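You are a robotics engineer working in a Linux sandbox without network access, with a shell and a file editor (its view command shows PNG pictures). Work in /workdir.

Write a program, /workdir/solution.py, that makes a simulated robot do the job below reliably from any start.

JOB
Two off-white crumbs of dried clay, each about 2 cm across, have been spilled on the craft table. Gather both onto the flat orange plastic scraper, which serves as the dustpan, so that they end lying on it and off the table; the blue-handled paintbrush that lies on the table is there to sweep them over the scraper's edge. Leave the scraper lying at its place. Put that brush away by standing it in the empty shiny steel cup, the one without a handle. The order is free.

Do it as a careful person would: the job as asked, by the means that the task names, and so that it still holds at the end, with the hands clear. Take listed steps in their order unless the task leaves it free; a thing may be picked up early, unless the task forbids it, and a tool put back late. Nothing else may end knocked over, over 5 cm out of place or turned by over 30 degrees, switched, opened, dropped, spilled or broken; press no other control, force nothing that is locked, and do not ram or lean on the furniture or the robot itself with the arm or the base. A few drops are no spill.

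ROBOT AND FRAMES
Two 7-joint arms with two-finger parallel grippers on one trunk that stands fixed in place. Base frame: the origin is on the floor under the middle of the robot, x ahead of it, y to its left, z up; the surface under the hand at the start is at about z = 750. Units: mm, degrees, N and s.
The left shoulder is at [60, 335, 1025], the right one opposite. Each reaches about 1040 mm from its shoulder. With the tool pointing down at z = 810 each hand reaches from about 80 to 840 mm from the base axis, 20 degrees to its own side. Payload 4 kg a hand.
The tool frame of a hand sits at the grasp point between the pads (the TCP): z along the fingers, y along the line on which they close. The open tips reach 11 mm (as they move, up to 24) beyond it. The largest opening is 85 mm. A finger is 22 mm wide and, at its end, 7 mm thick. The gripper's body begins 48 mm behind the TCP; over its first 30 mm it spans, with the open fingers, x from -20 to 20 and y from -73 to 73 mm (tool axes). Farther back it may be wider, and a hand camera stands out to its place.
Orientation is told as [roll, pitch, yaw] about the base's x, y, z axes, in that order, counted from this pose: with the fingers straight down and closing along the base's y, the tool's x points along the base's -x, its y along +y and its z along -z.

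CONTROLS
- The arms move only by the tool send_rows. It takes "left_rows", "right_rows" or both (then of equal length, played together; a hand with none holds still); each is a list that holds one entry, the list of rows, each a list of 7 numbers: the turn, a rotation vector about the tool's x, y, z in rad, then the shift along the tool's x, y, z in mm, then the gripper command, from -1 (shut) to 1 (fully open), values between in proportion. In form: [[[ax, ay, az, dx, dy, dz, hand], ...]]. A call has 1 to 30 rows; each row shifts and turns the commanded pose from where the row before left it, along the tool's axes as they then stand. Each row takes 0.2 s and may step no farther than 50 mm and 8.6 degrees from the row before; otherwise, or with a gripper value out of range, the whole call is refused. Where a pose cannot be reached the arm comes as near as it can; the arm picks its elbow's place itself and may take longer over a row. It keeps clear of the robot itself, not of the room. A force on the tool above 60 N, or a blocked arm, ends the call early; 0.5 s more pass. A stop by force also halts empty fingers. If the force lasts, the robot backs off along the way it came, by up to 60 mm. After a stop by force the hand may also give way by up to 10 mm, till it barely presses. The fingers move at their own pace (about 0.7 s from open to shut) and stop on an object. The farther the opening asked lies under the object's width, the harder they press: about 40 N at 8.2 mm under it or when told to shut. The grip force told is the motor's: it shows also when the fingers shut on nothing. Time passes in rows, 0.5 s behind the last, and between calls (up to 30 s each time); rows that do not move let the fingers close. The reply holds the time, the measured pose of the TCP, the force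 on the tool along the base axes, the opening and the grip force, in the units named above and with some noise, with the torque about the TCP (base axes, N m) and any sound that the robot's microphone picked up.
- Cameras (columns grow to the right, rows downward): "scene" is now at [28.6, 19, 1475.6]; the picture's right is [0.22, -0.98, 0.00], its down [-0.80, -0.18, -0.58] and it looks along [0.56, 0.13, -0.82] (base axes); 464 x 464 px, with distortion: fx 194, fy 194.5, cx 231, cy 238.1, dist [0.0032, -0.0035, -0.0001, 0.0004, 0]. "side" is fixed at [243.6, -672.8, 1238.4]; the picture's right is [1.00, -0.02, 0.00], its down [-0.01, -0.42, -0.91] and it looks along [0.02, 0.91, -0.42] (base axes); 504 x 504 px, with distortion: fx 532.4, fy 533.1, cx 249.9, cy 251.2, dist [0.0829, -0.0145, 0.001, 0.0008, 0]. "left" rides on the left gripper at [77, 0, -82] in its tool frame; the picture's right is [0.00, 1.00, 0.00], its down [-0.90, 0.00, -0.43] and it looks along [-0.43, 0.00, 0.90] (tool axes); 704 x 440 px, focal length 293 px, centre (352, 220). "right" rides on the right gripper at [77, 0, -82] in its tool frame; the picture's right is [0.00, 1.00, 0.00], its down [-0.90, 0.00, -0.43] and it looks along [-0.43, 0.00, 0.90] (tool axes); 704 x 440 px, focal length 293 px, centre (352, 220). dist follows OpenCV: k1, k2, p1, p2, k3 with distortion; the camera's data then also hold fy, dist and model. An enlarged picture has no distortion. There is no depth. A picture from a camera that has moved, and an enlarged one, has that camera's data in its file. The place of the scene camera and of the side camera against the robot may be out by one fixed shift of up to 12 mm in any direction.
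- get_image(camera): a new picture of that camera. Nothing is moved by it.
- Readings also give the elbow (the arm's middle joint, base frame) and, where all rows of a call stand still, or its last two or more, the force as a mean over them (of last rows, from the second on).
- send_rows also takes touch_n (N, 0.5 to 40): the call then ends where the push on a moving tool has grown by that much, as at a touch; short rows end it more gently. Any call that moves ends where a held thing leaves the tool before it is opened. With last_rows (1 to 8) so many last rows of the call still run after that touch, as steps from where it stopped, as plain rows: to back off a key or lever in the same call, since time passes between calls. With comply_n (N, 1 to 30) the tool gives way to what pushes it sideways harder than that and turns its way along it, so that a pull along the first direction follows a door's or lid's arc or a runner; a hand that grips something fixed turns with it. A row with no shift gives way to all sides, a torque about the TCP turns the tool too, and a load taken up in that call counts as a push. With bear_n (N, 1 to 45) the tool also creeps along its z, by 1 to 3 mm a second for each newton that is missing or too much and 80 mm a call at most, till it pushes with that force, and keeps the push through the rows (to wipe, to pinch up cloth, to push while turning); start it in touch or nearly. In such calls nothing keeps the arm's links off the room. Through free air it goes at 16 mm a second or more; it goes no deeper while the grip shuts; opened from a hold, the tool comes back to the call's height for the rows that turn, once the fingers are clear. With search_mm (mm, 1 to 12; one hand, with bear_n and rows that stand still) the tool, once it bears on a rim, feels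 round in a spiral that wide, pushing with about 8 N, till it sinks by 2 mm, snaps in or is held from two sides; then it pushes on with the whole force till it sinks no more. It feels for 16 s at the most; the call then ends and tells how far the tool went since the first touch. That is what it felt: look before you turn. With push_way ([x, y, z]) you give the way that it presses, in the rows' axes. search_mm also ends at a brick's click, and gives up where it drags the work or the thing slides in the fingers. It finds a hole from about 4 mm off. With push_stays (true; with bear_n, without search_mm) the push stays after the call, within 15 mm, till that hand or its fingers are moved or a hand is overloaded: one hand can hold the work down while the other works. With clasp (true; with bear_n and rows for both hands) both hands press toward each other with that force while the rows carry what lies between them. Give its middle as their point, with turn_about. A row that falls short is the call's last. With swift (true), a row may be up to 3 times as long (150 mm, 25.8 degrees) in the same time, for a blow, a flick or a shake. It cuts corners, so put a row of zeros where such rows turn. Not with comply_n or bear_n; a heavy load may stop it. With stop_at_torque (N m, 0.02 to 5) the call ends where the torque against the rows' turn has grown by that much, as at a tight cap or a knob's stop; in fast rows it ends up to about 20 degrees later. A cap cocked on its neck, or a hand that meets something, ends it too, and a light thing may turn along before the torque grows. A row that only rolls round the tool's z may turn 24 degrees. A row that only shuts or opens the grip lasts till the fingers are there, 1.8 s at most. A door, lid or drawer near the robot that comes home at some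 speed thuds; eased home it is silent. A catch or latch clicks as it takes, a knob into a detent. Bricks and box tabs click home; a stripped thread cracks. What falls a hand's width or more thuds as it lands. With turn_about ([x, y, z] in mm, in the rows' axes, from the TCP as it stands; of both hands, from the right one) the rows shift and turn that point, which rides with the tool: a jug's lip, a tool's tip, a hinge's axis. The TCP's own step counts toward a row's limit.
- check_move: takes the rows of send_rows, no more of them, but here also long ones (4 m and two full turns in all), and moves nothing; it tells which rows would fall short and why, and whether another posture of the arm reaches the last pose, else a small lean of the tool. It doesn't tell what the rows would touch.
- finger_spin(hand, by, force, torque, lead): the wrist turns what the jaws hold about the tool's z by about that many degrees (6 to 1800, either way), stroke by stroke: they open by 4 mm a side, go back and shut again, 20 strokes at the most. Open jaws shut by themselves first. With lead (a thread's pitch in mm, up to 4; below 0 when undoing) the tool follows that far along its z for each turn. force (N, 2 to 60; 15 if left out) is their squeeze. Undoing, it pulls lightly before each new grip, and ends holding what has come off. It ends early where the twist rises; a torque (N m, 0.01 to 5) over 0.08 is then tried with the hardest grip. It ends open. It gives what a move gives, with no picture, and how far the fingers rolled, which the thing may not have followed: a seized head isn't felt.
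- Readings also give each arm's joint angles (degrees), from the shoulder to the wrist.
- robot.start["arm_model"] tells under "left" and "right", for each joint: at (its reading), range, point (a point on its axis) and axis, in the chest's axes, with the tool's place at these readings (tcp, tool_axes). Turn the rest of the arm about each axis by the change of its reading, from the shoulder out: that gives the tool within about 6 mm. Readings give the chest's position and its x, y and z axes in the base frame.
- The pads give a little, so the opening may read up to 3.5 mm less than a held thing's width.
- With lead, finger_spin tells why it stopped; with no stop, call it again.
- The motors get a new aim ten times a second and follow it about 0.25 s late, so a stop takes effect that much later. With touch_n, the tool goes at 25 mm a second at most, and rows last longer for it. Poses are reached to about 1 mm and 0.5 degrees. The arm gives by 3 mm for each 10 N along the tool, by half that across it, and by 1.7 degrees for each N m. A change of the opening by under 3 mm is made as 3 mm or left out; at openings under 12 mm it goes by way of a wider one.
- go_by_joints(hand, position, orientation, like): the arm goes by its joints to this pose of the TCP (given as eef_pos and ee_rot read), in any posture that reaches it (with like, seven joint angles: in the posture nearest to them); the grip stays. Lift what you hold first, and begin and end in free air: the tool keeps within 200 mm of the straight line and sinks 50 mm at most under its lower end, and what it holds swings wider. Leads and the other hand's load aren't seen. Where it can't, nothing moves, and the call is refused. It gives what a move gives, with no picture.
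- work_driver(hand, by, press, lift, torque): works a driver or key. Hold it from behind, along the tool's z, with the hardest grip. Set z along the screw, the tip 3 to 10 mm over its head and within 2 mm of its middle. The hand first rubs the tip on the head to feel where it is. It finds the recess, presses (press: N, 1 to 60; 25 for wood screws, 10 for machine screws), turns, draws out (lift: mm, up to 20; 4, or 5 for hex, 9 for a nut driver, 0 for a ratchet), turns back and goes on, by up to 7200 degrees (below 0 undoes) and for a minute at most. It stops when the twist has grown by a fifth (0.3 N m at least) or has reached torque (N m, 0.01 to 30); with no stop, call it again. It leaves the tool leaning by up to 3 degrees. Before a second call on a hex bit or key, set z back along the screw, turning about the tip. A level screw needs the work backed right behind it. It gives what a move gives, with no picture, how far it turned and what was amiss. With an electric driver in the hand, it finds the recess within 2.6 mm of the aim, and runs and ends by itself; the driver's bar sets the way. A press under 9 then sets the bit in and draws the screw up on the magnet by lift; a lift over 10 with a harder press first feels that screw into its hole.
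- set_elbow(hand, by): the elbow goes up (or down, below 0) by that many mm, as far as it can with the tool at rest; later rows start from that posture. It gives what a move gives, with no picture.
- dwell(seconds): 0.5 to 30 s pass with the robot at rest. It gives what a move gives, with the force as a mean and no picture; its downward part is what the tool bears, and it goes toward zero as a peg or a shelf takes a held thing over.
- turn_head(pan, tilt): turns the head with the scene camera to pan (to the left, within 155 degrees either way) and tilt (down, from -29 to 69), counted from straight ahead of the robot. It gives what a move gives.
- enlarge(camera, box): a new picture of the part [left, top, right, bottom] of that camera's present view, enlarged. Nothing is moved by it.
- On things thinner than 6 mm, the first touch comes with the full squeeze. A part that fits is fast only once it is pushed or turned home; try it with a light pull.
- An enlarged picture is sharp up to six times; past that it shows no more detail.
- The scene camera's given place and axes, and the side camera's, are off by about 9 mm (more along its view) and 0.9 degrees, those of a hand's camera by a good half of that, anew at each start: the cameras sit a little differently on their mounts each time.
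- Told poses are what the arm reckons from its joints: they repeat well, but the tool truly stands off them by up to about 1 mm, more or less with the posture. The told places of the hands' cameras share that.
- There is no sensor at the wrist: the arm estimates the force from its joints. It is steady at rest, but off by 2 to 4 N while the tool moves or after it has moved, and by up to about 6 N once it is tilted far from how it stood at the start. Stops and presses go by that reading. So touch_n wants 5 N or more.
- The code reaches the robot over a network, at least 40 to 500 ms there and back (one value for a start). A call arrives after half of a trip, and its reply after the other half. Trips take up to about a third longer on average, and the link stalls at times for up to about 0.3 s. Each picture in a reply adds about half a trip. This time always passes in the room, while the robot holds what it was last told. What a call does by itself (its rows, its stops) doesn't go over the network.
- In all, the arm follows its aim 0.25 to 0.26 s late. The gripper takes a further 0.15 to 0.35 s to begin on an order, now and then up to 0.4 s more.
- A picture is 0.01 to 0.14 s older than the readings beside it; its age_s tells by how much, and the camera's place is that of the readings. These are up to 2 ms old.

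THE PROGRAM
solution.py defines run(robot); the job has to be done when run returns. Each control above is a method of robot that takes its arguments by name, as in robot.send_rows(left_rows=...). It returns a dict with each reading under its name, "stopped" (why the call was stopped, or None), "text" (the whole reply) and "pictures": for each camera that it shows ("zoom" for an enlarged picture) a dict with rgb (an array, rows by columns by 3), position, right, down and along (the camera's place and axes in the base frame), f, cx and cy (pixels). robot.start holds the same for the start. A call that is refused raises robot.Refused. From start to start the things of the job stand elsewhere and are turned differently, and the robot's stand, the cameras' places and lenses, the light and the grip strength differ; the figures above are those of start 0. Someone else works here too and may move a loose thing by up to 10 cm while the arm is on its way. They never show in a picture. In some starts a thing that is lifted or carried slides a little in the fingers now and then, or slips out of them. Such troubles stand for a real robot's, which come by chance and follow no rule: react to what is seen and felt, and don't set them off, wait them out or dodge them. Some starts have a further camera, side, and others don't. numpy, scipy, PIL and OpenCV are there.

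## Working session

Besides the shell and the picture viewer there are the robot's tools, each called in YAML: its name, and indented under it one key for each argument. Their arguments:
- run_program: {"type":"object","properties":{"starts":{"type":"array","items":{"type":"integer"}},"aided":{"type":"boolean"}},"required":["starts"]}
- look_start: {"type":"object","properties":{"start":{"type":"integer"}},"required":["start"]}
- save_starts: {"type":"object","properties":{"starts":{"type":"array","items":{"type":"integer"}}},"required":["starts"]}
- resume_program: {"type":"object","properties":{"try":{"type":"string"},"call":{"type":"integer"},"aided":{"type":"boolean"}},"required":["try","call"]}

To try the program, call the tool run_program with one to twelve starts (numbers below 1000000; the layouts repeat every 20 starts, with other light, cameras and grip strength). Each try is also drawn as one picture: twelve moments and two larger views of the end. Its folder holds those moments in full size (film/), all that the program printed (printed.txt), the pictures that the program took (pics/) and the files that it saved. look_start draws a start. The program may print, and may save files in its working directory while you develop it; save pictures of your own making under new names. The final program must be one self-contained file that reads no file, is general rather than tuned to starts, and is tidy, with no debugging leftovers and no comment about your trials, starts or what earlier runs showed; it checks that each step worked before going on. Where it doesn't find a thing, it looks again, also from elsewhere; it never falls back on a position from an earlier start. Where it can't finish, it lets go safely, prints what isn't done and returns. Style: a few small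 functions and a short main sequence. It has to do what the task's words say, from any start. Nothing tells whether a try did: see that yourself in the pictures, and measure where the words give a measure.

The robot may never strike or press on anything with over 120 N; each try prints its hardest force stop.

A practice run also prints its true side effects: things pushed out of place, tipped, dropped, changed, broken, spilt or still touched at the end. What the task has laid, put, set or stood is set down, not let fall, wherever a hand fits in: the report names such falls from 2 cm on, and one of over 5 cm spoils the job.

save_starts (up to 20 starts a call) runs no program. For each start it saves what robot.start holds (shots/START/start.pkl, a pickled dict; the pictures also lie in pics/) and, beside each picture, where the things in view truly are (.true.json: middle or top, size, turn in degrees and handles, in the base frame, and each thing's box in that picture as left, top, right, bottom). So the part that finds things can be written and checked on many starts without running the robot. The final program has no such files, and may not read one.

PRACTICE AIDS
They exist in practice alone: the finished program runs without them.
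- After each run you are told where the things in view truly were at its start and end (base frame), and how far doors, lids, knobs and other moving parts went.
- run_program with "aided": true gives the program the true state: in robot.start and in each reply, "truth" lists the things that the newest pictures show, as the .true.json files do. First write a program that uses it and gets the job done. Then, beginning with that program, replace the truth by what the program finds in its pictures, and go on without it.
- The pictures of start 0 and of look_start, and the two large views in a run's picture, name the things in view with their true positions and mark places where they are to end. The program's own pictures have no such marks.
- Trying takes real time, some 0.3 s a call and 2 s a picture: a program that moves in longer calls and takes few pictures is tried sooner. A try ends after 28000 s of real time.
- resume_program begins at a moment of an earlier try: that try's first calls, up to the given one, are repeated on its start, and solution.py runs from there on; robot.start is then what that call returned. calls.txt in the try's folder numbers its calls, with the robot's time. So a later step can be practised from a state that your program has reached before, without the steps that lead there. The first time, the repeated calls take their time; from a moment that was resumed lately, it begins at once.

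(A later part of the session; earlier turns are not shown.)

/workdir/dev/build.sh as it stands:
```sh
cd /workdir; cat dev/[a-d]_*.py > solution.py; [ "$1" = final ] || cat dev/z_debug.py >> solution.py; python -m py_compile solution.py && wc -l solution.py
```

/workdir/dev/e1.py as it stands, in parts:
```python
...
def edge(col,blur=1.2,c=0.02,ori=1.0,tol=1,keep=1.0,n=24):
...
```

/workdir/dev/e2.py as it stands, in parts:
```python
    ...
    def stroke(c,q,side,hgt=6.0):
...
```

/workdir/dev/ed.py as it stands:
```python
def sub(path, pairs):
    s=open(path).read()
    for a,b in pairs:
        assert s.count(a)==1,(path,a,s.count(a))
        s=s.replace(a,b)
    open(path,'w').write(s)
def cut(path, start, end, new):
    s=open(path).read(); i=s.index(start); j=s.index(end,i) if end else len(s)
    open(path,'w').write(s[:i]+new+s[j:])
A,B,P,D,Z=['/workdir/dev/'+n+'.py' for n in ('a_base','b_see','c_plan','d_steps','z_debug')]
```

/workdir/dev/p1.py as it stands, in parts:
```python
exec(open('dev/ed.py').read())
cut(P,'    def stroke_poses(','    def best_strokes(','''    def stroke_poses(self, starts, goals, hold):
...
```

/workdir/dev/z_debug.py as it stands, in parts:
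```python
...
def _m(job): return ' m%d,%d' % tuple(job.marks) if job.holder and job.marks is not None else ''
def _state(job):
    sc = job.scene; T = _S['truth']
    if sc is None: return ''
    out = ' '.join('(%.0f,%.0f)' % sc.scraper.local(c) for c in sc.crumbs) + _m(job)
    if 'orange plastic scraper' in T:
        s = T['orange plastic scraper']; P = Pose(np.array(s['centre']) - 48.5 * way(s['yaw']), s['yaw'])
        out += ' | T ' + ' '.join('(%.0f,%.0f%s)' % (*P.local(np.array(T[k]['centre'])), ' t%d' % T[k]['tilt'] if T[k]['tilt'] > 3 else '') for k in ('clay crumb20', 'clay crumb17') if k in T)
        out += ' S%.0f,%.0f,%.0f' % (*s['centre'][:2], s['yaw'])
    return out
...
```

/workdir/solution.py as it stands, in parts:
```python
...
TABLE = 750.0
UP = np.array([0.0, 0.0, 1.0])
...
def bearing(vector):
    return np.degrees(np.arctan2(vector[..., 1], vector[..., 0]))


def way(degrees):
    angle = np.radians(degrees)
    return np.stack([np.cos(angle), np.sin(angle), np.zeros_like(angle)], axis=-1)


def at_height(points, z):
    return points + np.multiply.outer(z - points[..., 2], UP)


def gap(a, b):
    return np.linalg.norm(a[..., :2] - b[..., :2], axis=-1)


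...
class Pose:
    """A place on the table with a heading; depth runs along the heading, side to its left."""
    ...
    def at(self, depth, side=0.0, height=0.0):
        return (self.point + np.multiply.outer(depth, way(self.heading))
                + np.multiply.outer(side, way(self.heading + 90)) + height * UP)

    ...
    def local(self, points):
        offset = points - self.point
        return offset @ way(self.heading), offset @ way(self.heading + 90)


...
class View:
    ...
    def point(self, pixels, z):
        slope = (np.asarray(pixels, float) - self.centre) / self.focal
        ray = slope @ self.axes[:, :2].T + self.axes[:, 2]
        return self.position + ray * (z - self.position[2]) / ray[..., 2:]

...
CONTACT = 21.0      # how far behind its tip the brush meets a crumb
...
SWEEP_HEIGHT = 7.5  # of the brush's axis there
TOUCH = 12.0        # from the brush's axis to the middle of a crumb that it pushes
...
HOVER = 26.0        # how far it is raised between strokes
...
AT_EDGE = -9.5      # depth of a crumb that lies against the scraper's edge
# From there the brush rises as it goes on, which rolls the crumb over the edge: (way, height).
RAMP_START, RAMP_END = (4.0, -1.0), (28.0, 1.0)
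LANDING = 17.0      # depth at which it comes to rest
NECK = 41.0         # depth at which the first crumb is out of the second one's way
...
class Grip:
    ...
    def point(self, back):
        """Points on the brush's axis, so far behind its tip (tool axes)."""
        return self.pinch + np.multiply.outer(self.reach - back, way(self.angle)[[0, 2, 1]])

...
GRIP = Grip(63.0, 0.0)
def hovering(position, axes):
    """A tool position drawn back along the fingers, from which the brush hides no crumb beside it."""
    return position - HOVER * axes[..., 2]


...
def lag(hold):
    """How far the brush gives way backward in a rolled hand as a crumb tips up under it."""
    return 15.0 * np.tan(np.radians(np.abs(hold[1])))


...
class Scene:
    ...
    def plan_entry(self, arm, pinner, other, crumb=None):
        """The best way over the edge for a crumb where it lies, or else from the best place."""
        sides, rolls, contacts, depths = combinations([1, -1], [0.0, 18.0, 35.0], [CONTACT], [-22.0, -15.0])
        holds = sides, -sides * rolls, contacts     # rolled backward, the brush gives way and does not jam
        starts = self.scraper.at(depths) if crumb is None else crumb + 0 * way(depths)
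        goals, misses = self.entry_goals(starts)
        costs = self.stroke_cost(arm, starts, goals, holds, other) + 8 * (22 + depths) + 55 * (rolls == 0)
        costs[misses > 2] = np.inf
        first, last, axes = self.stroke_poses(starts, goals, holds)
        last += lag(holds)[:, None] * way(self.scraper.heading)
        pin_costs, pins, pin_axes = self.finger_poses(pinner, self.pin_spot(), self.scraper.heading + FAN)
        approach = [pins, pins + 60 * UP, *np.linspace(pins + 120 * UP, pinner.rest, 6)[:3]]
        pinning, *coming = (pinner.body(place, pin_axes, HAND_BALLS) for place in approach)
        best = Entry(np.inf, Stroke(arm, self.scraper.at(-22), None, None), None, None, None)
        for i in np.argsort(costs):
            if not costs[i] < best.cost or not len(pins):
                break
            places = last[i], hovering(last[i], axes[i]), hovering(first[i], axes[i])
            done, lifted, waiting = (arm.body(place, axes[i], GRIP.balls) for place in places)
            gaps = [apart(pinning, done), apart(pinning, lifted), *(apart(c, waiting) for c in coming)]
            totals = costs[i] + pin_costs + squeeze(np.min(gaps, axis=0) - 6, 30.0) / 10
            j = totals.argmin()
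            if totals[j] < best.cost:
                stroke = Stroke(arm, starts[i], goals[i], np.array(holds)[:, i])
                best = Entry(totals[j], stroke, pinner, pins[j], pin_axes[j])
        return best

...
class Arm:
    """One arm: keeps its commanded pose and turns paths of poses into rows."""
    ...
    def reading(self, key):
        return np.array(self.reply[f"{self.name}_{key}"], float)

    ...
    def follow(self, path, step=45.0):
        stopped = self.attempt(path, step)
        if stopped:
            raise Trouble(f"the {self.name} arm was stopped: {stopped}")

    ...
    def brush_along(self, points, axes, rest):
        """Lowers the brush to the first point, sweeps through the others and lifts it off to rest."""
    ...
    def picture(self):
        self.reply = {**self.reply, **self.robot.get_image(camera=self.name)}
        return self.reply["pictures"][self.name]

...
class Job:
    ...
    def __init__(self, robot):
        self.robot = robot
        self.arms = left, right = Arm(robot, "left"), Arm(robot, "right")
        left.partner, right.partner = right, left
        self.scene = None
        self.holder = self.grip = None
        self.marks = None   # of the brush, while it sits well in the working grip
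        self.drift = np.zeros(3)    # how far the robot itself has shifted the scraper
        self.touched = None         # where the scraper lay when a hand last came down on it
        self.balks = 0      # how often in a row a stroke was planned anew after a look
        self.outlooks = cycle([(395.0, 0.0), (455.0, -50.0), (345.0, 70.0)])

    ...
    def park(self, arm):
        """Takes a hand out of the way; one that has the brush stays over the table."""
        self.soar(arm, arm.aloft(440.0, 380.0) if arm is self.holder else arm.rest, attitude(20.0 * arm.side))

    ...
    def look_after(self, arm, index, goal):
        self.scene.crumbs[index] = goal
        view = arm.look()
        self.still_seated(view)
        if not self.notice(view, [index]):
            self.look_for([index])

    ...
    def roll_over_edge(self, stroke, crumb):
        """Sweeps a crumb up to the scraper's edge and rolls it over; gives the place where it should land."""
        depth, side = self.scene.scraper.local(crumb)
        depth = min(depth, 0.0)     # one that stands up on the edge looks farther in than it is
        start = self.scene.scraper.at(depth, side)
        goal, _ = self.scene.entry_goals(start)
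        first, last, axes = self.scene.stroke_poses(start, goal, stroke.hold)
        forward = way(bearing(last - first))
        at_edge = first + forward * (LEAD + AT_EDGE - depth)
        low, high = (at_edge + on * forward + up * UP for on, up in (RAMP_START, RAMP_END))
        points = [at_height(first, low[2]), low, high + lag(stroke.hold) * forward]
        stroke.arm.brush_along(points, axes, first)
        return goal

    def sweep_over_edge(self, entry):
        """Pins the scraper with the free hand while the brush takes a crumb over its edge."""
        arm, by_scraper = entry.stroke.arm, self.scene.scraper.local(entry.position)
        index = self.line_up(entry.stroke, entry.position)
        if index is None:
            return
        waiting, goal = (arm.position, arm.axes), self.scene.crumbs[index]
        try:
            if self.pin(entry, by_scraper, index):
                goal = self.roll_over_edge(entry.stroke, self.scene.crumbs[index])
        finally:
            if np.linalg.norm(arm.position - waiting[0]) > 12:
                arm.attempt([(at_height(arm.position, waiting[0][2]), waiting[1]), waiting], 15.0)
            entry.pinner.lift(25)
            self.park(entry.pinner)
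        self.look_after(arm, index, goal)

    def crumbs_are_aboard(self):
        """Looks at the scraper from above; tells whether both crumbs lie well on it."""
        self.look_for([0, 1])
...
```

```bash
cd /workdir && cat > dev/probe.py <<'EOF'


np.set_printoptions(precision=1, suppress=True, linewidth=200)
def run(robot):
    arm = Arm(robot, 'left'); arm.command = -1.0; T = {}
    def upd():
        arm.picture()
        for t in arm.reply['truth']:
            nm = t['name'] + ('%d' % t['size'][0] if t['name'] == 'clay crumb' else ''); T[nm] = t
    def scr():
        s = T['orange plastic scraper']; return Pose(np.array(s['centre']) - 48.5 * way(s['yaw']), s['yaw'])
    def show(tag):
        upd(); b = T['blue paintbrush']; c = T[name]
        print(tag, 'crumb %.0f %.0f' % scr().local(np.array(c['centre'])), 'z', c['centre'][2] - 750, 'tilt', c['tilt'], '| brush z', b['centre'][2] - 750, 'foot', b['foot_top_z'][0] - 750, 'tilt', b['tilt'], '| F', arm.reading('force'), 'g', arm.reading('finger_force'), 'w', arm.reading('width'))
    upd()
    name = min((k for k in T if k.startswith('clay crumb')), key=lambda k: gap(np.array(T[k]['centre']), scr().at(-15)))
    show('start')
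    axes = arm.axes; line = axes @ (GRIP.point(0) - GRIP.point(1)); forward = way(bearing(line) - 90)
    first = arm.position + HOVER * axes[:, 2]
    contact = first + axes @ GRIP.point(CONTACT)
    depth = scr().local(contact)[0]; print('contact', scr().local(contact), 'h', contact[2] - 750)
    first = first + (TABLE + SWEEP_HEIGHT - contact[2]) * UP + V['near'] * way(bearing(line))
    at_edge = first + forward * (AT_EDGE - TOUCH - depth)
    pts = [at_edge + on * forward + (h - 7.5) * UP for on, h in V['ramp']]
    pts[-1] = pts[-1] + V['lag'] * forward
    points = [at_height(first, pts[0][2])] + pts
    arm.follow([(hovering(points[0], axes), axes), (points[0], axes)], 12.0); show('down')
    if V.get('pieces'):
        for p in np.linspace(points[1], points[2], 6): arm.follow([(p, axes)], V['step']); show('piece')
    else:
        arm.follow([(p, axes) for p in points[1:]], V['step']); show('end')
    back = points[-1] - 5 * forward
    arm.follow([(p, axes) for p in (back, hovering(back, axes), hovering(first, axes))], 15.0); show('after')
V = dict(ramp=[(4, 6.5), (28, 8.5)], lag=5.0, step=12.5, near=0.0)
EOF
cat > dev/probe.sh <<'EOF'
cd /workdir; { cat dev/[a-d]_*.py dev/probe.py; echo "V.update($1)"; } > solution.py; python -m py_compile solution.py
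EOF
sh dev/probe.sh ""
```

```text
(no output)
```

resume_program:
  try: "046_start31926"
  call: 148
  aided: true

```text
start 31926: the program ran to its end; ended at 246 s after 8 calls; force stops 0; side effects: blue brush is still touched; scraper is still touched; picture: runs/048_start31926/film.png
truly, at the start (base frame, mm): blue paintbrush middle [366.0, 219.0, 754.0], turned 97.0 degrees; clay crumb middle [238.0, 38.0, 757.0], turned 176.0 degrees; orange plastic scraper middle [278.0, -201.0, 751.0], turned -18.0 degrees; clay crumb middle [268.0, 128.0, 756.0], turned 148.0 degrees; steel tool cup middle [475.0, 248.0, 795.0], turned 131.0 degrees; patterned mug middle [520.0, 413.0, 797.0], turned 150.0 degrees; peach clay ball middle [612.0, 260.0, 765.0]; yellow clay punch middle [623.0, 328.0, 763.0], turned 90.0 degrees; red clay punch middle [628.0, 316.0, 763.0], turned 90.0 degrees; small clear box middle [625.0, 322.0, 759.0], turned 125.0 degrees; small wire coil middle [614.0, 258.0, 755.0], turned 90.0 degrees; long-nose pliers handle middle [674.0, 343.0, 755.0], turned to -0.0 degrees (shut 0.0, open 14.0); long-nose pliers middle [658.0, 380.0, 755.0], turned 2.0 degrees; white clay disc middle [648.0, 183.0, 754.0]; sealed white clay pack middle [632.0, 469.0, 757.0]; short pink modelling tool middle [694.0, 262.0, 754.0], turned 96.0 degrees
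truly, at the end (base frame, mm): blue paintbrush middle [206.0, -112.0, 790.0], turned -109.0 degrees; clay crumb middle [216.0, -179.0, 757.0], turned 158.0 degrees; orange plastic scraper middle [279.0, -202.0, 751.0], turned -18.0 degrees; clay crumb middle [268.0, 128.0, 756.0], turned 148.0 degrees; steel tool cup middle [475.0, 248.0, 795.0], turned 131.0 degrees; clay berry pot middle [613.0, -278.0, 775.0], turned 170.0 degrees; checked drying tray middle [610.0, -290.0, 754.0], turned 90.0 degrees; clay pebble pot middle [619.0, -334.0, 775.0], turned 130.0 degrees; clay flower pot middle [625.0, -390.0, 775.0], turned 90.0 degrees; unpainted puppy figurine middle [588.0, -500.0, 776.0], turned 100.0 degrees; white tile middle [688.0, -28.0, 755.0], turned 93.0 degrees; black saucepan middle [755.0, -71.0, 817.0], turned -36.0 degrees
truly, parts that move: long-nose pliers handle turns from 0 (shut) to 14 (open) degrees: -0 at the start, -0 to -0 on the way, -0 at the end
start crumb -19 2 z 7.0 tilt 0 | brush z 41.0 foot 25.0 tilt 20 | F [-0.4 -2.6  2.2] g 42.7 w 8.3
contact (np.float64(-42.149191902727466), np.float64(0.12237680772172352)) h 7.489923492767957
down crumb -19 2 z 7.0 tilt 0 | brush z 15.0 foot -1.0 tilt 20 | F [0.9 0.7 0.2] g 43.1 w 8.3
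end crumb -19 2 z 7.0 tilt 0 | brush z 17.0 foot 2.0 tilt 20 | F [ 0.7 -1.3  0.8] g 43.0 w 8.3
after crumb -19 2 z 7.0 tilt 0 | brush z 40.0 foot 24.0 tilt 20 | F [2.  0.9 2.2] g 43.0 w 8.3
```

```bash
cd /workdir && sh dev/probe.sh "pieces=True"
```

```text
(no output)
```

resume_program:
  try: "046_start31926"
  call: 148
  aided: true

```text
start 31926: the program ran to its end; ended at 252 s after 18 calls; force stops 0; side effects: blue brush is still touched; scraper is still touched; picture: runs/049_start31926/film.png
truly, at the start (base frame, mm): blue paintbrush middle [366.0, 219.0, 754.0], turned 97.0 degrees; clay crumb middle [238.0, 38.0, 757.0], turned 176.0 degrees; orange plastic scraper middle [278.0, -201.0, 751.0], turned -18.0 degrees; clay crumb middle [268.0, 128.0, 756.0], turned 148.0 degrees; steel tool cup middle [475.0, 248.0, 795.0], turned 131.0 degrees; patterned mug middle [520.0, 413.0, 797.0], turned 150.0 degrees; peach clay ball middle [612.0, 260.0, 765.0]; yellow clay punch middle [623.0, 328.0, 763.0], turned 90.0 degrees; red clay punch middle [628.0, 316.0, 763.0], turned 90.0 degrees; small clear box middle [625.0, 322.0, 759.0], turned 125.0 degrees; small wire coil middle [614.0, 258.0, 755.0], turned 90.0 degrees; long-nose pliers handle middle [674.0, 343.0, 755.0], turned to -0.0 degrees (shut 0.0, open 14.0); long-nose pliers middle [658.0, 380.0, 755.0], turned 2.0 degrees; white clay disc middle [648.0, 183.0, 754.0]; sealed white clay pack middle [632.0, 469.0, 757.0]; short pink modelling tool middle [694.0, 262.0, 754.0], turned 96.0 degrees
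truly, at the end (base frame, mm): blue paintbrush middle [206.0, -112.0, 790.0], turned -109.0 degrees; clay crumb middle [216.0, -179.0, 757.0], turned 158.0 degrees; orange plastic scraper middle [279.0, -202.0, 751.0], turned -18.0 degrees; clay crumb middle [268.0, 128.0, 756.0], turned 148.0 degrees; steel tool cup middle [475.0, 248.0, 795.0], turned 131.0 degrees; clay berry pot middle [613.0, -278.0, 775.0], turned 170.0 degrees; checked drying tray middle [610.0, -290.0, 754.0], turned 90.0 degrees; clay pebble pot middle [619.0, -334.0, 775.0], turned 130.0 degrees; clay flower pot middle [625.0, -390.0, 775.0], turned 90.0 degrees; unpainted puppy figurine middle [588.0, -500.0, 776.0], turned 100.0 degrees; white tile middle [688.0, -28.0, 755.0], turned 93.0 degrees; black saucepan middle [755.0, -71.0, 817.0], turned -36.0 degrees
truly, parts that move: long-nose pliers handle turns from 0 (shut) to 14 (open) degrees: -0 at the start, -0 to -0 on the way, -0 at the end
start crumb -19 2 z 7.0 tilt 0 | brush z 41.0 foot 25.0 tilt 20 | F [-0.4 -2.6  2.2] g 42.7 w 8.3
contact (np.float64(-42.149191902727466), np.float64(0.12237680772172352)) h 7.489923492767957
down crumb -19 2 z 7.0 tilt 0 | brush z 15.0 foot -1.0 tilt 20 | F [0.6 1.  0.1] g 43.1 w 8.3
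piece crumb -19 2 z 7.0 tilt 0 | brush z 15.0 foot 0.0 tilt 20 | F [ 0.1 -0.6  1.3] g 43.1 w 8.3
piece crumb -19 2 z 7.0 tilt 0 | brush z 15.0 foot 0.0 tilt 20 | F [-0.2 -0.7 -0.1] g 42.8 w 8.3
piece crumb -19 2 z 7.0 tilt 0 | brush z 16.0 foot 0.0 tilt 20 | F [ 0.2 -1.5  1.7] g 42.9 w 8.3
piece crumb -19 2 z 7.0 tilt 0 | brush z 16.0 foot 1.0 tilt 20 | F [ 1.7 -1.2  0.7] g 43.0 w 8.3
piece crumb -19 2 z 7.0 tilt 0 | brush z 17.0 foot 2.0 tilt 20 | F [0.8 0.  0.4] g 42.6 w 8.3
piece crumb -19 2 z 7.0 tilt 0 | brush z 17.0 foot 2.0 tilt 20 | F [-0.9  0.1  0.9] g 42.5 w 8.3
after crumb -19 2 z 7.0 tilt 0 | brush z 40.0 foot 25.0 tilt 20 | F [1.1 1.2 2. ] g 43.0 w 8.3
```

```bash
cd /workdir && sed -i 's/forward = way(bearing(line) - 90)/forward = way(bearing(line) + 90 * np.sign(wrap(scr().heading - bearing(line))))/' dev/probe.py && sh dev/probe.sh ""
```

```text
(no output)
```

resume_program:
  try: "046_start31926"
  call: 148
  aided: true

```text
start 31926: the program ran to its end; ended at 246 s after 8 calls; force stops 0; side effects: blue brush is still touched; scraper is still touched; picture: runs/050_start31926/film.png
truly, at the start (base frame, mm): blue paintbrush middle [366.0, 219.0, 754.0], turned 97.0 degrees; clay crumb middle [238.0, 38.0, 757.0], turned 176.0 degrees; orange plastic scraper middle [278.0, -201.0, 751.0], turned -18.0 degrees; clay crumb middle [268.0, 128.0, 756.0], turned 148.0 degrees; steel tool cup middle [475.0, 248.0, 795.0], turned 131.0 degrees; patterned mug middle [520.0, 413.0, 797.0], turned 150.0 degrees; peach clay ball middle [612.0, 260.0, 765.0]; yellow clay punch middle [623.0, 328.0, 763.0], turned 90.0 degrees; red clay punch middle [628.0, 316.0, 763.0], turned 90.0 degrees; small clear box middle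 [625.0, 322.0, 759.0], turned 125.0 degrees; small wire coil middle [614.0, 258.0, 755.0], turned 90.0 degrees; long-nose pliers handle middle [674.0, 343.0, 755.0], turned to -0.0 degrees (shut 0.0, open 14.0); long-nose pliers middle [658.0, 380.0, 755.0], turned 2.0 degrees; white clay disc middle [648.0, 183.0, 754.0]; sealed white clay pack middle [632.0, 469.0, 757.0]; short pink modelling tool middle [694.0, 262.0, 754.0], turned 96.0 degrees
truly, at the end (base frame, mm): blue paintbrush middle [206.0, -113.0, 787.0], turned -114.0 degrees; clay crumb middle [218.0, -182.0, 757.0], turned 162.0 degrees; orange plastic scraper middle [280.0, -202.0, 751.0], turned -18.0 degrees; clay crumb middle [268.0, 128.0, 756.0], turned 148.0 degrees; steel tool cup middle [475.0, 248.0, 795.0], turned 131.0 degrees; clay berry pot middle [613.0, -278.0, 775.0], turned 170.0 degrees; checked drying tray middle [610.0, -290.0, 754.0], turned 90.0 degrees; clay pebble pot middle [619.0, -334.0, 775.0], turned 130.0 degrees; clay flower pot middle [625.0, -390.0, 775.0], turned 90.0 degrees; unpainted puppy figurine middle [588.0, -500.0, 776.0], turned 100.0 degrees; white tile middle [688.0, -28.0, 755.0], turned 93.0 degrees; black saucepan middle [755.0, -71.0, 817.0], turned -36.0 degrees
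truly, parts that move: long-nose pliers handle turns from 0 (shut) to 14 (open) degrees: -0 at the start, -0 to -0 on the way, -0 at the end
start crumb -19 2 z 7.0 tilt 0 | brush z 41.0 foot 25.0 tilt 20 | F [-0.4 -2.6  2.2] g 42.7 w 8.3
contact (np.float64(-42.149191902727466), np.float64(0.12237680772172352)) h 7.489923492767957
down crumb -19 2 z 7.0 tilt 0 | brush z 15.0 foot -1.0 tilt 20 | F [1.1 0.9 0.2] g 42.7 w 8.3
end crumb 5 2 z 12.0 tilt 96 | brush z 15.0 foot -3.0 tilt 23 | F [ 0.7 -0.8  4.6] g 43.3 w 8.3
after crumb -17 -0 z 7.0 tilt 0 | brush z 37.0 foot 19.0 tilt 23 | F [1.4 0.4 2.9] g 42.8 w 8.3
```

```bash
cd /workdir; sh dev/probe.sh "ramp=[(4, 6.5), (35, 9.1)]"
```

```text
(no output)
```

resume_program:
  try: "046_start31926"
  call: 148
  aided: true

```text
start 31926: the program ran to its end; ended at 246 s after 8 calls; force stops 0; side effects: blue brush is still touched; scraper is still touched; picture: runs/051_start31926/film.png
truly, at the start (base frame, mm): blue paintbrush middle [366.0, 219.0, 754.0], turned 97.0 degrees; clay crumb middle [238.0, 38.0, 757.0], turned 176.0 degrees; orange plastic scraper middle [278.0, -201.0, 751.0], turned -18.0 degrees; clay crumb middle [268.0, 128.0, 756.0], turned 148.0 degrees; steel tool cup middle [475.0, 248.0, 795.0], turned 131.0 degrees; patterned mug middle [520.0, 413.0, 797.0], turned 150.0 degrees; peach clay ball middle [612.0, 260.0, 765.0]; yellow clay punch middle [623.0, 328.0, 763.0], turned 90.0 degrees; red clay punch middle [628.0, 316.0, 763.0], turned 90.0 degrees; small clear box middle [625.0, 322.0, 759.0], turned 125.0 degrees; small wire coil middle [614.0, 258.0, 755.0], turned 90.0 degrees; long-nose pliers handle middle [674.0, 343.0, 755.0], turned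 to -0.0 degrees (shut 0.0, open 14.0); long-nose pliers middle [658.0, 380.0, 755.0], turned 2.0 degrees; white clay disc middle [648.0, 183.0, 754.0]; sealed white clay pack middle [632.0, 469.0, 757.0]; short pink modelling tool middle [694.0, 262.0, 754.0], turned 96.0 degrees
truly, at the end (base frame, mm): blue paintbrush middle [206.0, -113.0, 788.0], turned -114.0 degrees; clay crumb middle [252.0, -188.0, 759.0], turned -9.0 degrees; orange plastic scraper middle [280.0, -202.0, 751.0], turned -18.0 degrees; clay crumb middle [268.0, 128.0, 756.0], turned 148.0 degrees; steel tool cup middle [475.0, 248.0, 795.0], turned 131.0 degrees; clay berry pot middle [613.0, -278.0, 775.0], turned 170.0 degrees; checked drying tray middle [610.0, -290.0, 754.0], turned 90.0 degrees; clay pebble pot middle [619.0, -334.0, 775.0], turned 130.0 degrees; clay flower pot middle [625.0, -390.0, 775.0], turned 90.0 degrees; unpainted puppy figurine middle [588.0, -500.0, 776.0], turned 100.0 degrees; white tile middle [688.0, -28.0, 755.0], turned 93.0 degrees; black saucepan middle [755.0, -71.0, 817.0], turned -36.0 degrees
truly, parts that move: long-nose pliers handle turns from 0 (shut) to 14 (open) degrees: -0 at the start, -0 to -0 on the way, -0 at the end
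start crumb -19 2 z 7.0 tilt 0 | brush z 41.0 foot 25.0 tilt 20 | F [-0.4 -2.6  2.2] g 42.7 w 8.3
contact (np.float64(-42.149191902727466), np.float64(0.12237680772172352)) h 7.489923492767957
down crumb -19 2 z 7.0 tilt 0 | brush z 15.0 foot -1.0 tilt 20 | F [1.1 0.9 0.2] g 42.7 w 8.3
end crumb 7 2 z 11.0 tilt 110 | brush z 14.0 foot -3.0 tilt 24 | F [ 0.  -1.5  1.3] g 43.3 w 8.3
after crumb 18 5 z 9.0 tilt 153 | brush z 38.0 foot 20.0 tilt 24 | F [1.5 0.6 2.8] g 42.8 w 8.3
```

resume_program:
  try: "046_start31926"
  call: 612
  aided: true

```text
start 31926: the program ran to its end; ended at 885 s after 8 calls; force stops 0; side effects: blue brush is still touched; scraper is still touched; picture: runs/052_start31926/film.png
truly, at the start (base frame, mm): blue paintbrush middle [366.0, 219.0, 754.0], turned 97.0 degrees; clay crumb middle [238.0, 38.0, 757.0], turned 176.0 degrees; orange plastic scraper middle [278.0, -201.0, 751.0], turned -18.0 degrees; clay crumb middle [268.0, 128.0, 756.0], turned 148.0 degrees; steel tool cup middle [475.0, 248.0, 795.0], turned 131.0 degrees; patterned mug middle [520.0, 413.0, 797.0], turned 150.0 degrees; peach clay ball middle [612.0, 260.0, 765.0]; yellow clay punch middle [623.0, 328.0, 763.0], turned 90.0 degrees; red clay punch middle [628.0, 316.0, 763.0], turned 90.0 degrees; small clear box middle [625.0, 322.0, 759.0], turned 125.0 degrees; small wire coil middle [614.0, 258.0, 755.0], turned 90.0 degrees; long-nose pliers handle middle [674.0, 343.0, 755.0], turned to -0.0 degrees (shut 0.0, open 14.0); long-nose pliers middle [658.0, 380.0, 755.0], turned 2.0 degrees; white clay disc middle [648.0, 183.0, 754.0]; sealed white clay pack middle [632.0, 469.0, 757.0]; short pink modelling tool middle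 [694.0, 262.0, 754.0], turned 96.0 degrees
truly, at the end (base frame, mm): blue paintbrush middle [218.0, -118.0, 789.0], turned -115.0 degrees; clay crumb middle [277.0, -205.0, 759.0], turned 60.0 degrees; orange plastic scraper middle [287.0, -207.0, 751.0], turned -14.0 degrees; clay crumb middle [223.0, -188.0, 756.0], turned 132.0 degrees; steel tool cup middle [475.0, 248.0, 795.0], turned 131.0 degrees; clay berry pot middle [613.0, -278.0, 775.0], turned 170.0 degrees; checked drying tray middle [610.0, -290.0, 754.0], turned 90.0 degrees; clay pebble pot middle [619.0, -334.0, 775.0], turned 130.0 degrees; clay flower pot middle [625.0, -390.0, 775.0], turned 90.0 degrees; unpainted puppy figurine middle [588.0, -500.0, 776.0], turned 100.0 degrees; white tile middle [688.0, -28.0, 755.0], turned 93.0 degrees; black saucepan middle [755.0, -71.0, 817.0], turned -36.0 degrees
truly, parts that move: long-nose pliers handle turns from 0 (shut) to 14 (open) degrees: -0 at the start, -0 to -0 on the way, -0 at the end
start crumb -16 7 z 6.0 tilt 1 | brush z 41.0 foot 24.0 tilt 127 | F [1.  0.  1.1] g 42.7 w 8.3
contact (np.float64(-40.70120913597163), np.float64(6.331716899645484)) h 7.464966439336308
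down crumb -16 7 z 6.0 tilt 1 | brush z 15.0 foot -2.0 tilt 127 | F [ 0.2 -1.6  1. ] g 43.1 w 8.3
end crumb -18 3 z 6.0 tilt 1 | brush z 16.0 foot 6.0 tilt 130 | F [ 2.8 -0.1  0.3] g 42.7 w 8.3
after crumb -18 3 z 6.0 tilt 1 | brush z 39.0 foot 29.0 tilt 131 | F [ 2.  -0.2  1.2] g 42.8 w 8.3
```

```bash
cd /workdir && sh dev/probe.sh "ramp=[(4, 4.5), (35, 7.1)]"
```

```text
(no output)
```

resume_program:
  try: "046_start31926"
  call: 612
  aided: true

```text
start 31926: the program ran to its end; ended at 885 s after 8 calls; force stops 0; side effects: blue brush is still touched; scraper is still touched; picture: runs/053_start31926/film.png
truly, at the start (base frame, mm): blue paintbrush middle [366.0, 219.0, 754.0], turned 97.0 degrees; clay crumb middle [238.0, 38.0, 757.0], turned 176.0 degrees; orange plastic scraper middle [278.0, -201.0, 751.0], turned -18.0 degrees; clay crumb middle [268.0, 128.0, 756.0], turned 148.0 degrees; steel tool cup middle [475.0, 248.0, 795.0], turned 131.0 degrees; patterned mug middle [520.0, 413.0, 797.0], turned 150.0 degrees; peach clay ball middle [612.0, 260.0, 765.0]; yellow clay punch middle [623.0, 328.0, 763.0], turned 90.0 degrees; red clay punch middle [628.0, 316.0, 763.0], turned 90.0 degrees; small clear box middle [625.0, 322.0, 759.0], turned 125.0 degrees; small wire coil middle [614.0, 258.0, 755.0], turned 90.0 degrees; long-nose pliers handle middle [674.0, 343.0, 755.0], turned to -0.0 degrees (shut 0.0, open 14.0); long-nose pliers middle [658.0, 380.0, 755.0], turned 2.0 degrees; white clay disc middle [648.0, 183.0, 754.0]; sealed white clay pack middle [632.0, 469.0, 757.0]; short pink modelling tool middle [694.0, 262.0, 754.0], turned 96.0 degrees
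truly, at the end (base frame, mm): blue paintbrush middle [218.0, -118.0, 788.0], turned -116.0 degrees; clay crumb middle [279.0, -206.0, 759.0], turned 62.0 degrees; orange plastic scraper middle [288.0, -208.0, 751.0], turned -12.0 degrees; clay crumb middle [255.0, -198.0, 758.0], turned 21.0 degrees; steel tool cup middle [475.0, 248.0, 795.0], turned 131.0 degrees; clay berry pot middle [613.0, -278.0, 775.0], turned 170.0 degrees; checked drying tray middle [610.0, -290.0, 754.0], turned 90.0 degrees; clay pebble pot middle [619.0, -334.0, 775.0], turned 130.0 degrees; clay flower pot middle [625.0, -390.0, 775.0], turned 90.0 degrees; unpainted puppy figurine middle [588.0, -500.0, 776.0], turned 100.0 degrees; white tile middle [688.0, -28.0, 755.0], turned 93.0 degrees; black saucepan middle [755.0, -71.0, 817.0], turned -36.0 degrees
truly, parts that move: long-nose pliers handle turns from 0 (shut) to 14 (open) degrees: -0 at the start, -0 to -0 on the way, -0 at the end
start crumb -16 7 z 6.0 tilt 1 | brush z 41.0 foot 24.0 tilt 127 | F [1.  0.  1.1] g 42.7 w 8.3
contact (np.float64(-40.70120913597163), np.float64(6.331716899645484)) h 7.464966439336308
down crumb -16 7 z 6.0 tilt 1 | brush z 14.0 foot -3.0 tilt 127 | F [ 0.2 -1.2  0.6] g 43.1 w 8.3
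end crumb 10 1 z 9.0 tilt 146 | brush z 14.0 foot -1.0 tilt 134 | F [3.3 0.  2.7] g 43.1 w 8.3
after crumb 14 3 z 8.0 tilt 153 | brush z 38.0 foot 23.0 tilt 134 | F [ 2.6 -0.3  0.8] g 43.0 w 8.3
```

resume_program:
  try: "046_start31926"
  call: 148
  aided: true

```text
start 31926: the program ran to its end; ended at 246 s after 8 calls; force stops 0; side effects: blue brush is still touched; scraper is still touched; picture: runs/054_start31926/film.png
truly, at the start (base frame, mm): blue paintbrush middle [366.0, 219.0, 754.0], turned 97.0 degrees; clay crumb middle [238.0, 38.0, 757.0], turned 176.0 degrees; orange plastic scraper middle [278.0, -201.0, 751.0], turned -18.0 degrees; clay crumb middle [268.0, 128.0, 756.0], turned 148.0 degrees; steel tool cup middle [475.0, 248.0, 795.0], turned 131.0 degrees; patterned mug middle [520.0, 413.0, 797.0], turned 150.0 degrees; peach clay ball middle [612.0, 260.0, 765.0]; yellow clay punch middle [623.0, 328.0, 763.0], turned 90.0 degrees; red clay punch middle [628.0, 316.0, 763.0], turned 90.0 degrees; small clear box middle [625.0, 322.0, 759.0], turned 125.0 degrees; small wire coil middle [614.0, 258.0, 755.0], turned 90.0 degrees; long-nose pliers handle middle [674.0, 343.0, 755.0], turned to -0.0 degrees (shut 0.0, open 14.0); long-nose pliers middle [658.0, 380.0, 755.0], turned 2.0 degrees; white clay disc middle [648.0, 183.0, 754.0]; sealed white clay pack middle [632.0, 469.0, 757.0]; short pink modelling tool middle [694.0, 262.0, 754.0], turned 96.0 degrees
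truly, at the end (base frame, mm): blue paintbrush middle [207.0, -113.0, 787.0], turned -114.0 degrees; clay crumb middle [252.0, -189.0, 759.0], turned 4.0 degrees; orange plastic scraper middle [282.0, -203.0, 751.0], turned -16.0 degrees; clay crumb middle [268.0, 128.0, 756.0], turned 148.0 degrees; steel tool cup middle [475.0, 248.0, 795.0], turned 131.0 degrees; clay berry pot middle [613.0, -278.0, 775.0], turned 170.0 degrees; checked drying tray middle [610.0, -290.0, 754.0], turned 90.0 degrees; clay pebble pot middle [619.0, -334.0, 775.0], turned 130.0 degrees; clay flower pot middle [625.0, -390.0, 775.0], turned 90.0 degrees; unpainted puppy figurine middle [588.0, -500.0, 776.0], turned 100.0 degrees; white tile middle [688.0, -28.0, 755.0], turned 93.0 degrees; black saucepan middle [755.0, -71.0, 817.0], turned -36.0 degrees
truly, parts that move: long-nose pliers handle turns from 0 (shut) to 14 (open) degrees: -0 at the start, -0 to -0 on the way, -0 at the end
start crumb -19 2 z 7.0 tilt 0 | brush z 41.0 foot 25.0 tilt 20 | F [-0.4 -2.6  2.2] g 42.7 w 8.3
contact (np.float64(-42.149191902727466), np.float64(0.12237680772172352)) h 7.489923492767957
down crumb -19 2 z 7.0 tilt 0 | brush z 13.0 foot -2.0 tilt 20 | F [0.9 1.  0.2] g 43.1 w 8.3
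end crumb 9 2 z 10.0 tilt 127 | brush z 15.0 foot -4.0 tilt 33 | F [ 0.3 -0.5  4.7] g 43.1 w 8.3
after crumb 16 5 z 9.0 tilt 153 | brush z 37.0 foot 19.0 tilt 33 | F [1.4 0.5 2.9] g 42.8 w 8.3
```

```bash
cd /workdir && mkdir -p dev/src_044 && cp dev/[a-d]_*.py dev/src_044/ && python - <<'EOF'
exec(open('dev/ed.py').read())
sub(P,[("""# From there the brush rises as it goes on, which rolls the crumb over the edge: (way, height).
RAMP_START, RAMP_END = (4.0, -1.0), (28.0, 1.0)
""","""# From there the brush rises as it goes on, which rolls the crumb over the edge. A ramp runs from one
# (way, height) to another; a crumb that stays before the edge gets the next, lower and longer one.
RAMPS = np.array([[(4, -1), (28, 1)], [(4, -2), (33, 0.4)], [(4, -3), (35, -0.4)]])
"""),
("        last += lag(holds)[:, None] * way(self.scraper.heading)\n",
 "        last += (lag(holds) + np.ptp(RAMPS[:, 1, 0]))[:, None] * way(self.scraper.heading)\n")])
sub(D,[("        low, high = (at_edge + on * forward + up * UP for on, up in (RAMP_START, RAMP_END))\n",
"        low, high = (at_edge + on * forward + up * UP for on, up in RAMPS[self.rolls % len(RAMPS)])\n"),
("        stroke.arm.brush_along(points, axes, first)\n        return goal\n",
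 "        stroke.arm.brush_along(points, axes, first)\n        self.rolls += 1\n        return goal\n"),
("""            self.park(entry.pinner)
        self.look_after(arm, index, goal)
""","""            self.park(entry.pinner)
        self.look_after(arm, index, goal)
        if gap(self.scene.crumbs[index], self.scene.scraper.at(-15)) > 20:
            self.rolls = 0
"""),
("        self.outlooks = cycle(","        self.misses = 0     # how many strokes over the edge in a row left the crumb before it\n        self.outlooks = cycle(")])
s=open(D).read().replace('self.rolls','self.misses'); open(D,'w').write(s)
EOF
sh dev/build.sh final; diff dev/final_044.py solution.py; awk 'length>110' solution.py | wc -l; cat dev/sim.py | head -50
```

```text
1565 solution.py
446,447c446,448
< # From there the brush rises as it goes on, which rolls the crumb over the edge: (way, height).
< RAMP_START, RAMP_END = (4.0, -1.0), (28.0, 1.0)
---
> # From there the brush rises as it goes on, which rolls the crumb over the edge. A ramp runs from one
> # (way, height) to another; a crumb that stays before the edge gets the next, lower and longer one.
> RAMPS = np.array([[(4, -1), (28, 1)], [(4, -2), (33, 0.4)], [(4, -3), (35, -0.4)]])
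663c664
<         last += lag(holds)[:, None] * way(self.scraper.heading)
---
>         last += (lag(holds) + np.ptp(RAMPS[:, 1, 0]))[:, None] * way(self.scraper.heading)
1099a1101
>         self.misses = 0     # how many strokes over the edge in a row left the crumb before it
1398c1400
<         low, high = (at_edge + on * forward + up * UP for on, up in (RAMP_START, RAMP_END))
---
>         low, high = (at_edge + on * forward + up * UP for on, up in RAMPS[self.misses % len(RAMPS)])
1400a1403
>         self.misses += 1
1418a1422,1423
>         if gap(self.scene.crumbs[index], self.scene.scraper.at(-15)) > 20:
>             self.misses = 0
0
# ideal-dynamics dry run of the planner
exec(open('/workdir/dev/common.py').read())
import time
def scenes():
    S={}
    for f in sorted(glob.glob('/workdir/runs/02[3-9]*/scene.pkl')+glob.glob('/workdir/runs/0[3-9]*/scene.pkl')):
        n=int(f.split('start')[1].split('/')[0])
        if 'resum' not in f: S.setdefault(n%20,f)
    return dict(sorted(S.items()))
def dry(sc,holder=None,most=24):
    job=Job(FakeRobot); out=[]; t0=time.time(); home=sc.scraper; ok=False
    holder=holder if holder is None else job.arms[holder]
    try:
      for k in range(most):
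        a=sc.plan(job.arms,holder)
        if a is None:
            ok=gap(home.point,sc.scraper.point)<7 or bool(sc.plan_shift(job.arms,holder,home.point-sc.scraper.point))
            if not ok: out.append('NORETURN')
            break
        if isinstance(a,Slide): out.append('<%s %d,%d>'%(a.arm.name[0],*a.shift[:2])); sc.move_scraper(sc.scraper.shifted(a.shift)); continue
        s=a.stroke if isinstance(a,Entry) else a
        if holder is None:
            if not sc.plan_pick(s.arm):
                q=sc.plan_freeing(job.arms); out.append('{%s %d,%d}'%(q.arm.name[0],*q.shift[:2])); sc.brush=sc.brush.shifted(q.shift*(1-12/np.linalg.norm(q.shift)))
            h,g=sc.plan_pick(s.arm); out.append('(%s %.0f/%.0f)'%(h.name[0],g.reach,g.angle))
        if holder is not s.arm: out.append('['+s.arm.name[0]+']'); holder=s.arm
        i=int(np.argmin([gap(c,s.crumb) for c in sc.crumbs]))
        c=sc.stroke_cost(s.arm,s.crumb[None],s.goal[None],s.hold,sc.crumbs[1-i])[0]
        out.append(('E%d'%a.cost if isinstance(a,Entry) else '.')+('/%d'%s.hold[1] if s.hold[1] else '')+'t'*bool(s.hold[2]<15)+'!'*bool(c>880))
        sc.crumbs[i]=sc.scraper.at(15,1) if isinstance(a,Entry) else s.goal
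    except Trouble as e: out.append(str(e)[:20])
    return ok,'%.1fs '%((time.time()-t0)/(k+1))+''.join(out)
if __name__=='__main__' and sys.argv[0].endswith('sim.py'):
    for n,f in scenes().items(): print(n,*dry(load_scene(f)))
```

```bash
cd /workdir && python - <<'EOF'
exec(open('dev/ed.py').read())
sub(P,[("(way, height) to another; a crumb that stays before the edge gets the next, lower and longer one.","(way, height) to another; a crumb that stays in front of the edge gets the next, lower and longer one.")])
sub(D,[("how many strokes over the edge in a row left the crumb before it","how many strokes in a row have left a crumb in front of the edge")])
EOF
sh dev/build.sh final; awk 'length>110' solution.py | wc -l; grep -n 'exec\|import\|open' dev/common.py | head -5; timeout 560 python dev/sim.py 2>&1 | cut -c1-120
```

```text
1565 solution.py
0
1:import glob,pickle,sys,os,json
2:exec(''.join(open(f).read() for f in sorted(glob.glob('/workdir/dev/[a-d]_*.py'))))
6:        yield f.split('/')[-2],pickle.load(open(f,'rb'))
13:    from PIL import Image
14:    j=json.load(open(path[:-4]+'.json')); p={k:np.array(v) if isinstance(v,list) else v for k,v in j.items()}
0 True 0.6s (r 63/0)[r]...E249...../30E261
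1 True 0.4s (r 63/0)[r].../-30E283/-35./30.../30./-30E295/-35
2 True 0.5s {l -42,-8}(l 63/0)[l]....E94/-18.....E105/-18
3 True 0.7s (r 140/20)[r]....E94/18.....E106/18
4 True 0.5s (r 115/0)[r]..E241......E253
5 True 0.6s (r 87/0)[l]..E94/-18....E105/-18
6 True 0.3s (r 115/0)[l]..E94/18....E105/18
7 True 0.3s (l 63/0)[l]../30E178/-35./-30t.../-30E190/-35
8 True 0.5s (r 63/0)[r].E161..E173
9 True 0.5s (r 63/0)[r]..E94/18...E106/18
10 True 0.5s (r 87/0)[l]..E94/-18../-30...E105/-18
11 True 0.6s (r 63/0)[r].E313/-18.<l -22,33>..E220/-18
12 True 0.4s (r 87/0)[l].../-30E94/-18./-30./30..../-30E105/-18
13 True 0.5s (r 63/0)[r].E94/-18.....E105/-18
14 True 0.4s (r 63/0)[r].E94/18.....E105/18
15 True 0.4s (l 63/0)[l]../30E122/-35./-30.../-30E134/-35
16 True 0.8s <l -69,10>(r 115/0)[r]./-30..E184../30...E196
17 True 0.3s <l -23,-32>(r 63/0)[r].E140/-18../30.E210/-35
18 True 0.6s (r 63/0)[r]..E94/-18../30.E105/-18
19 True 0.7s (r 63/0)[r]....E94/-18../-30.....E105/-18
```

```bash
cd /workdir && python - <<'EOF'
exec(open('dev/ed.py').read())
sub(Z,[("for c in sc.crumbs) + _m(job)\n","for c in sc.crumbs) + _m(job) + ' miss%d' % job.misses * bool(job.misses)\n")])
EOF
sh dev/build.sh
```

```text
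1656 solution.py
```

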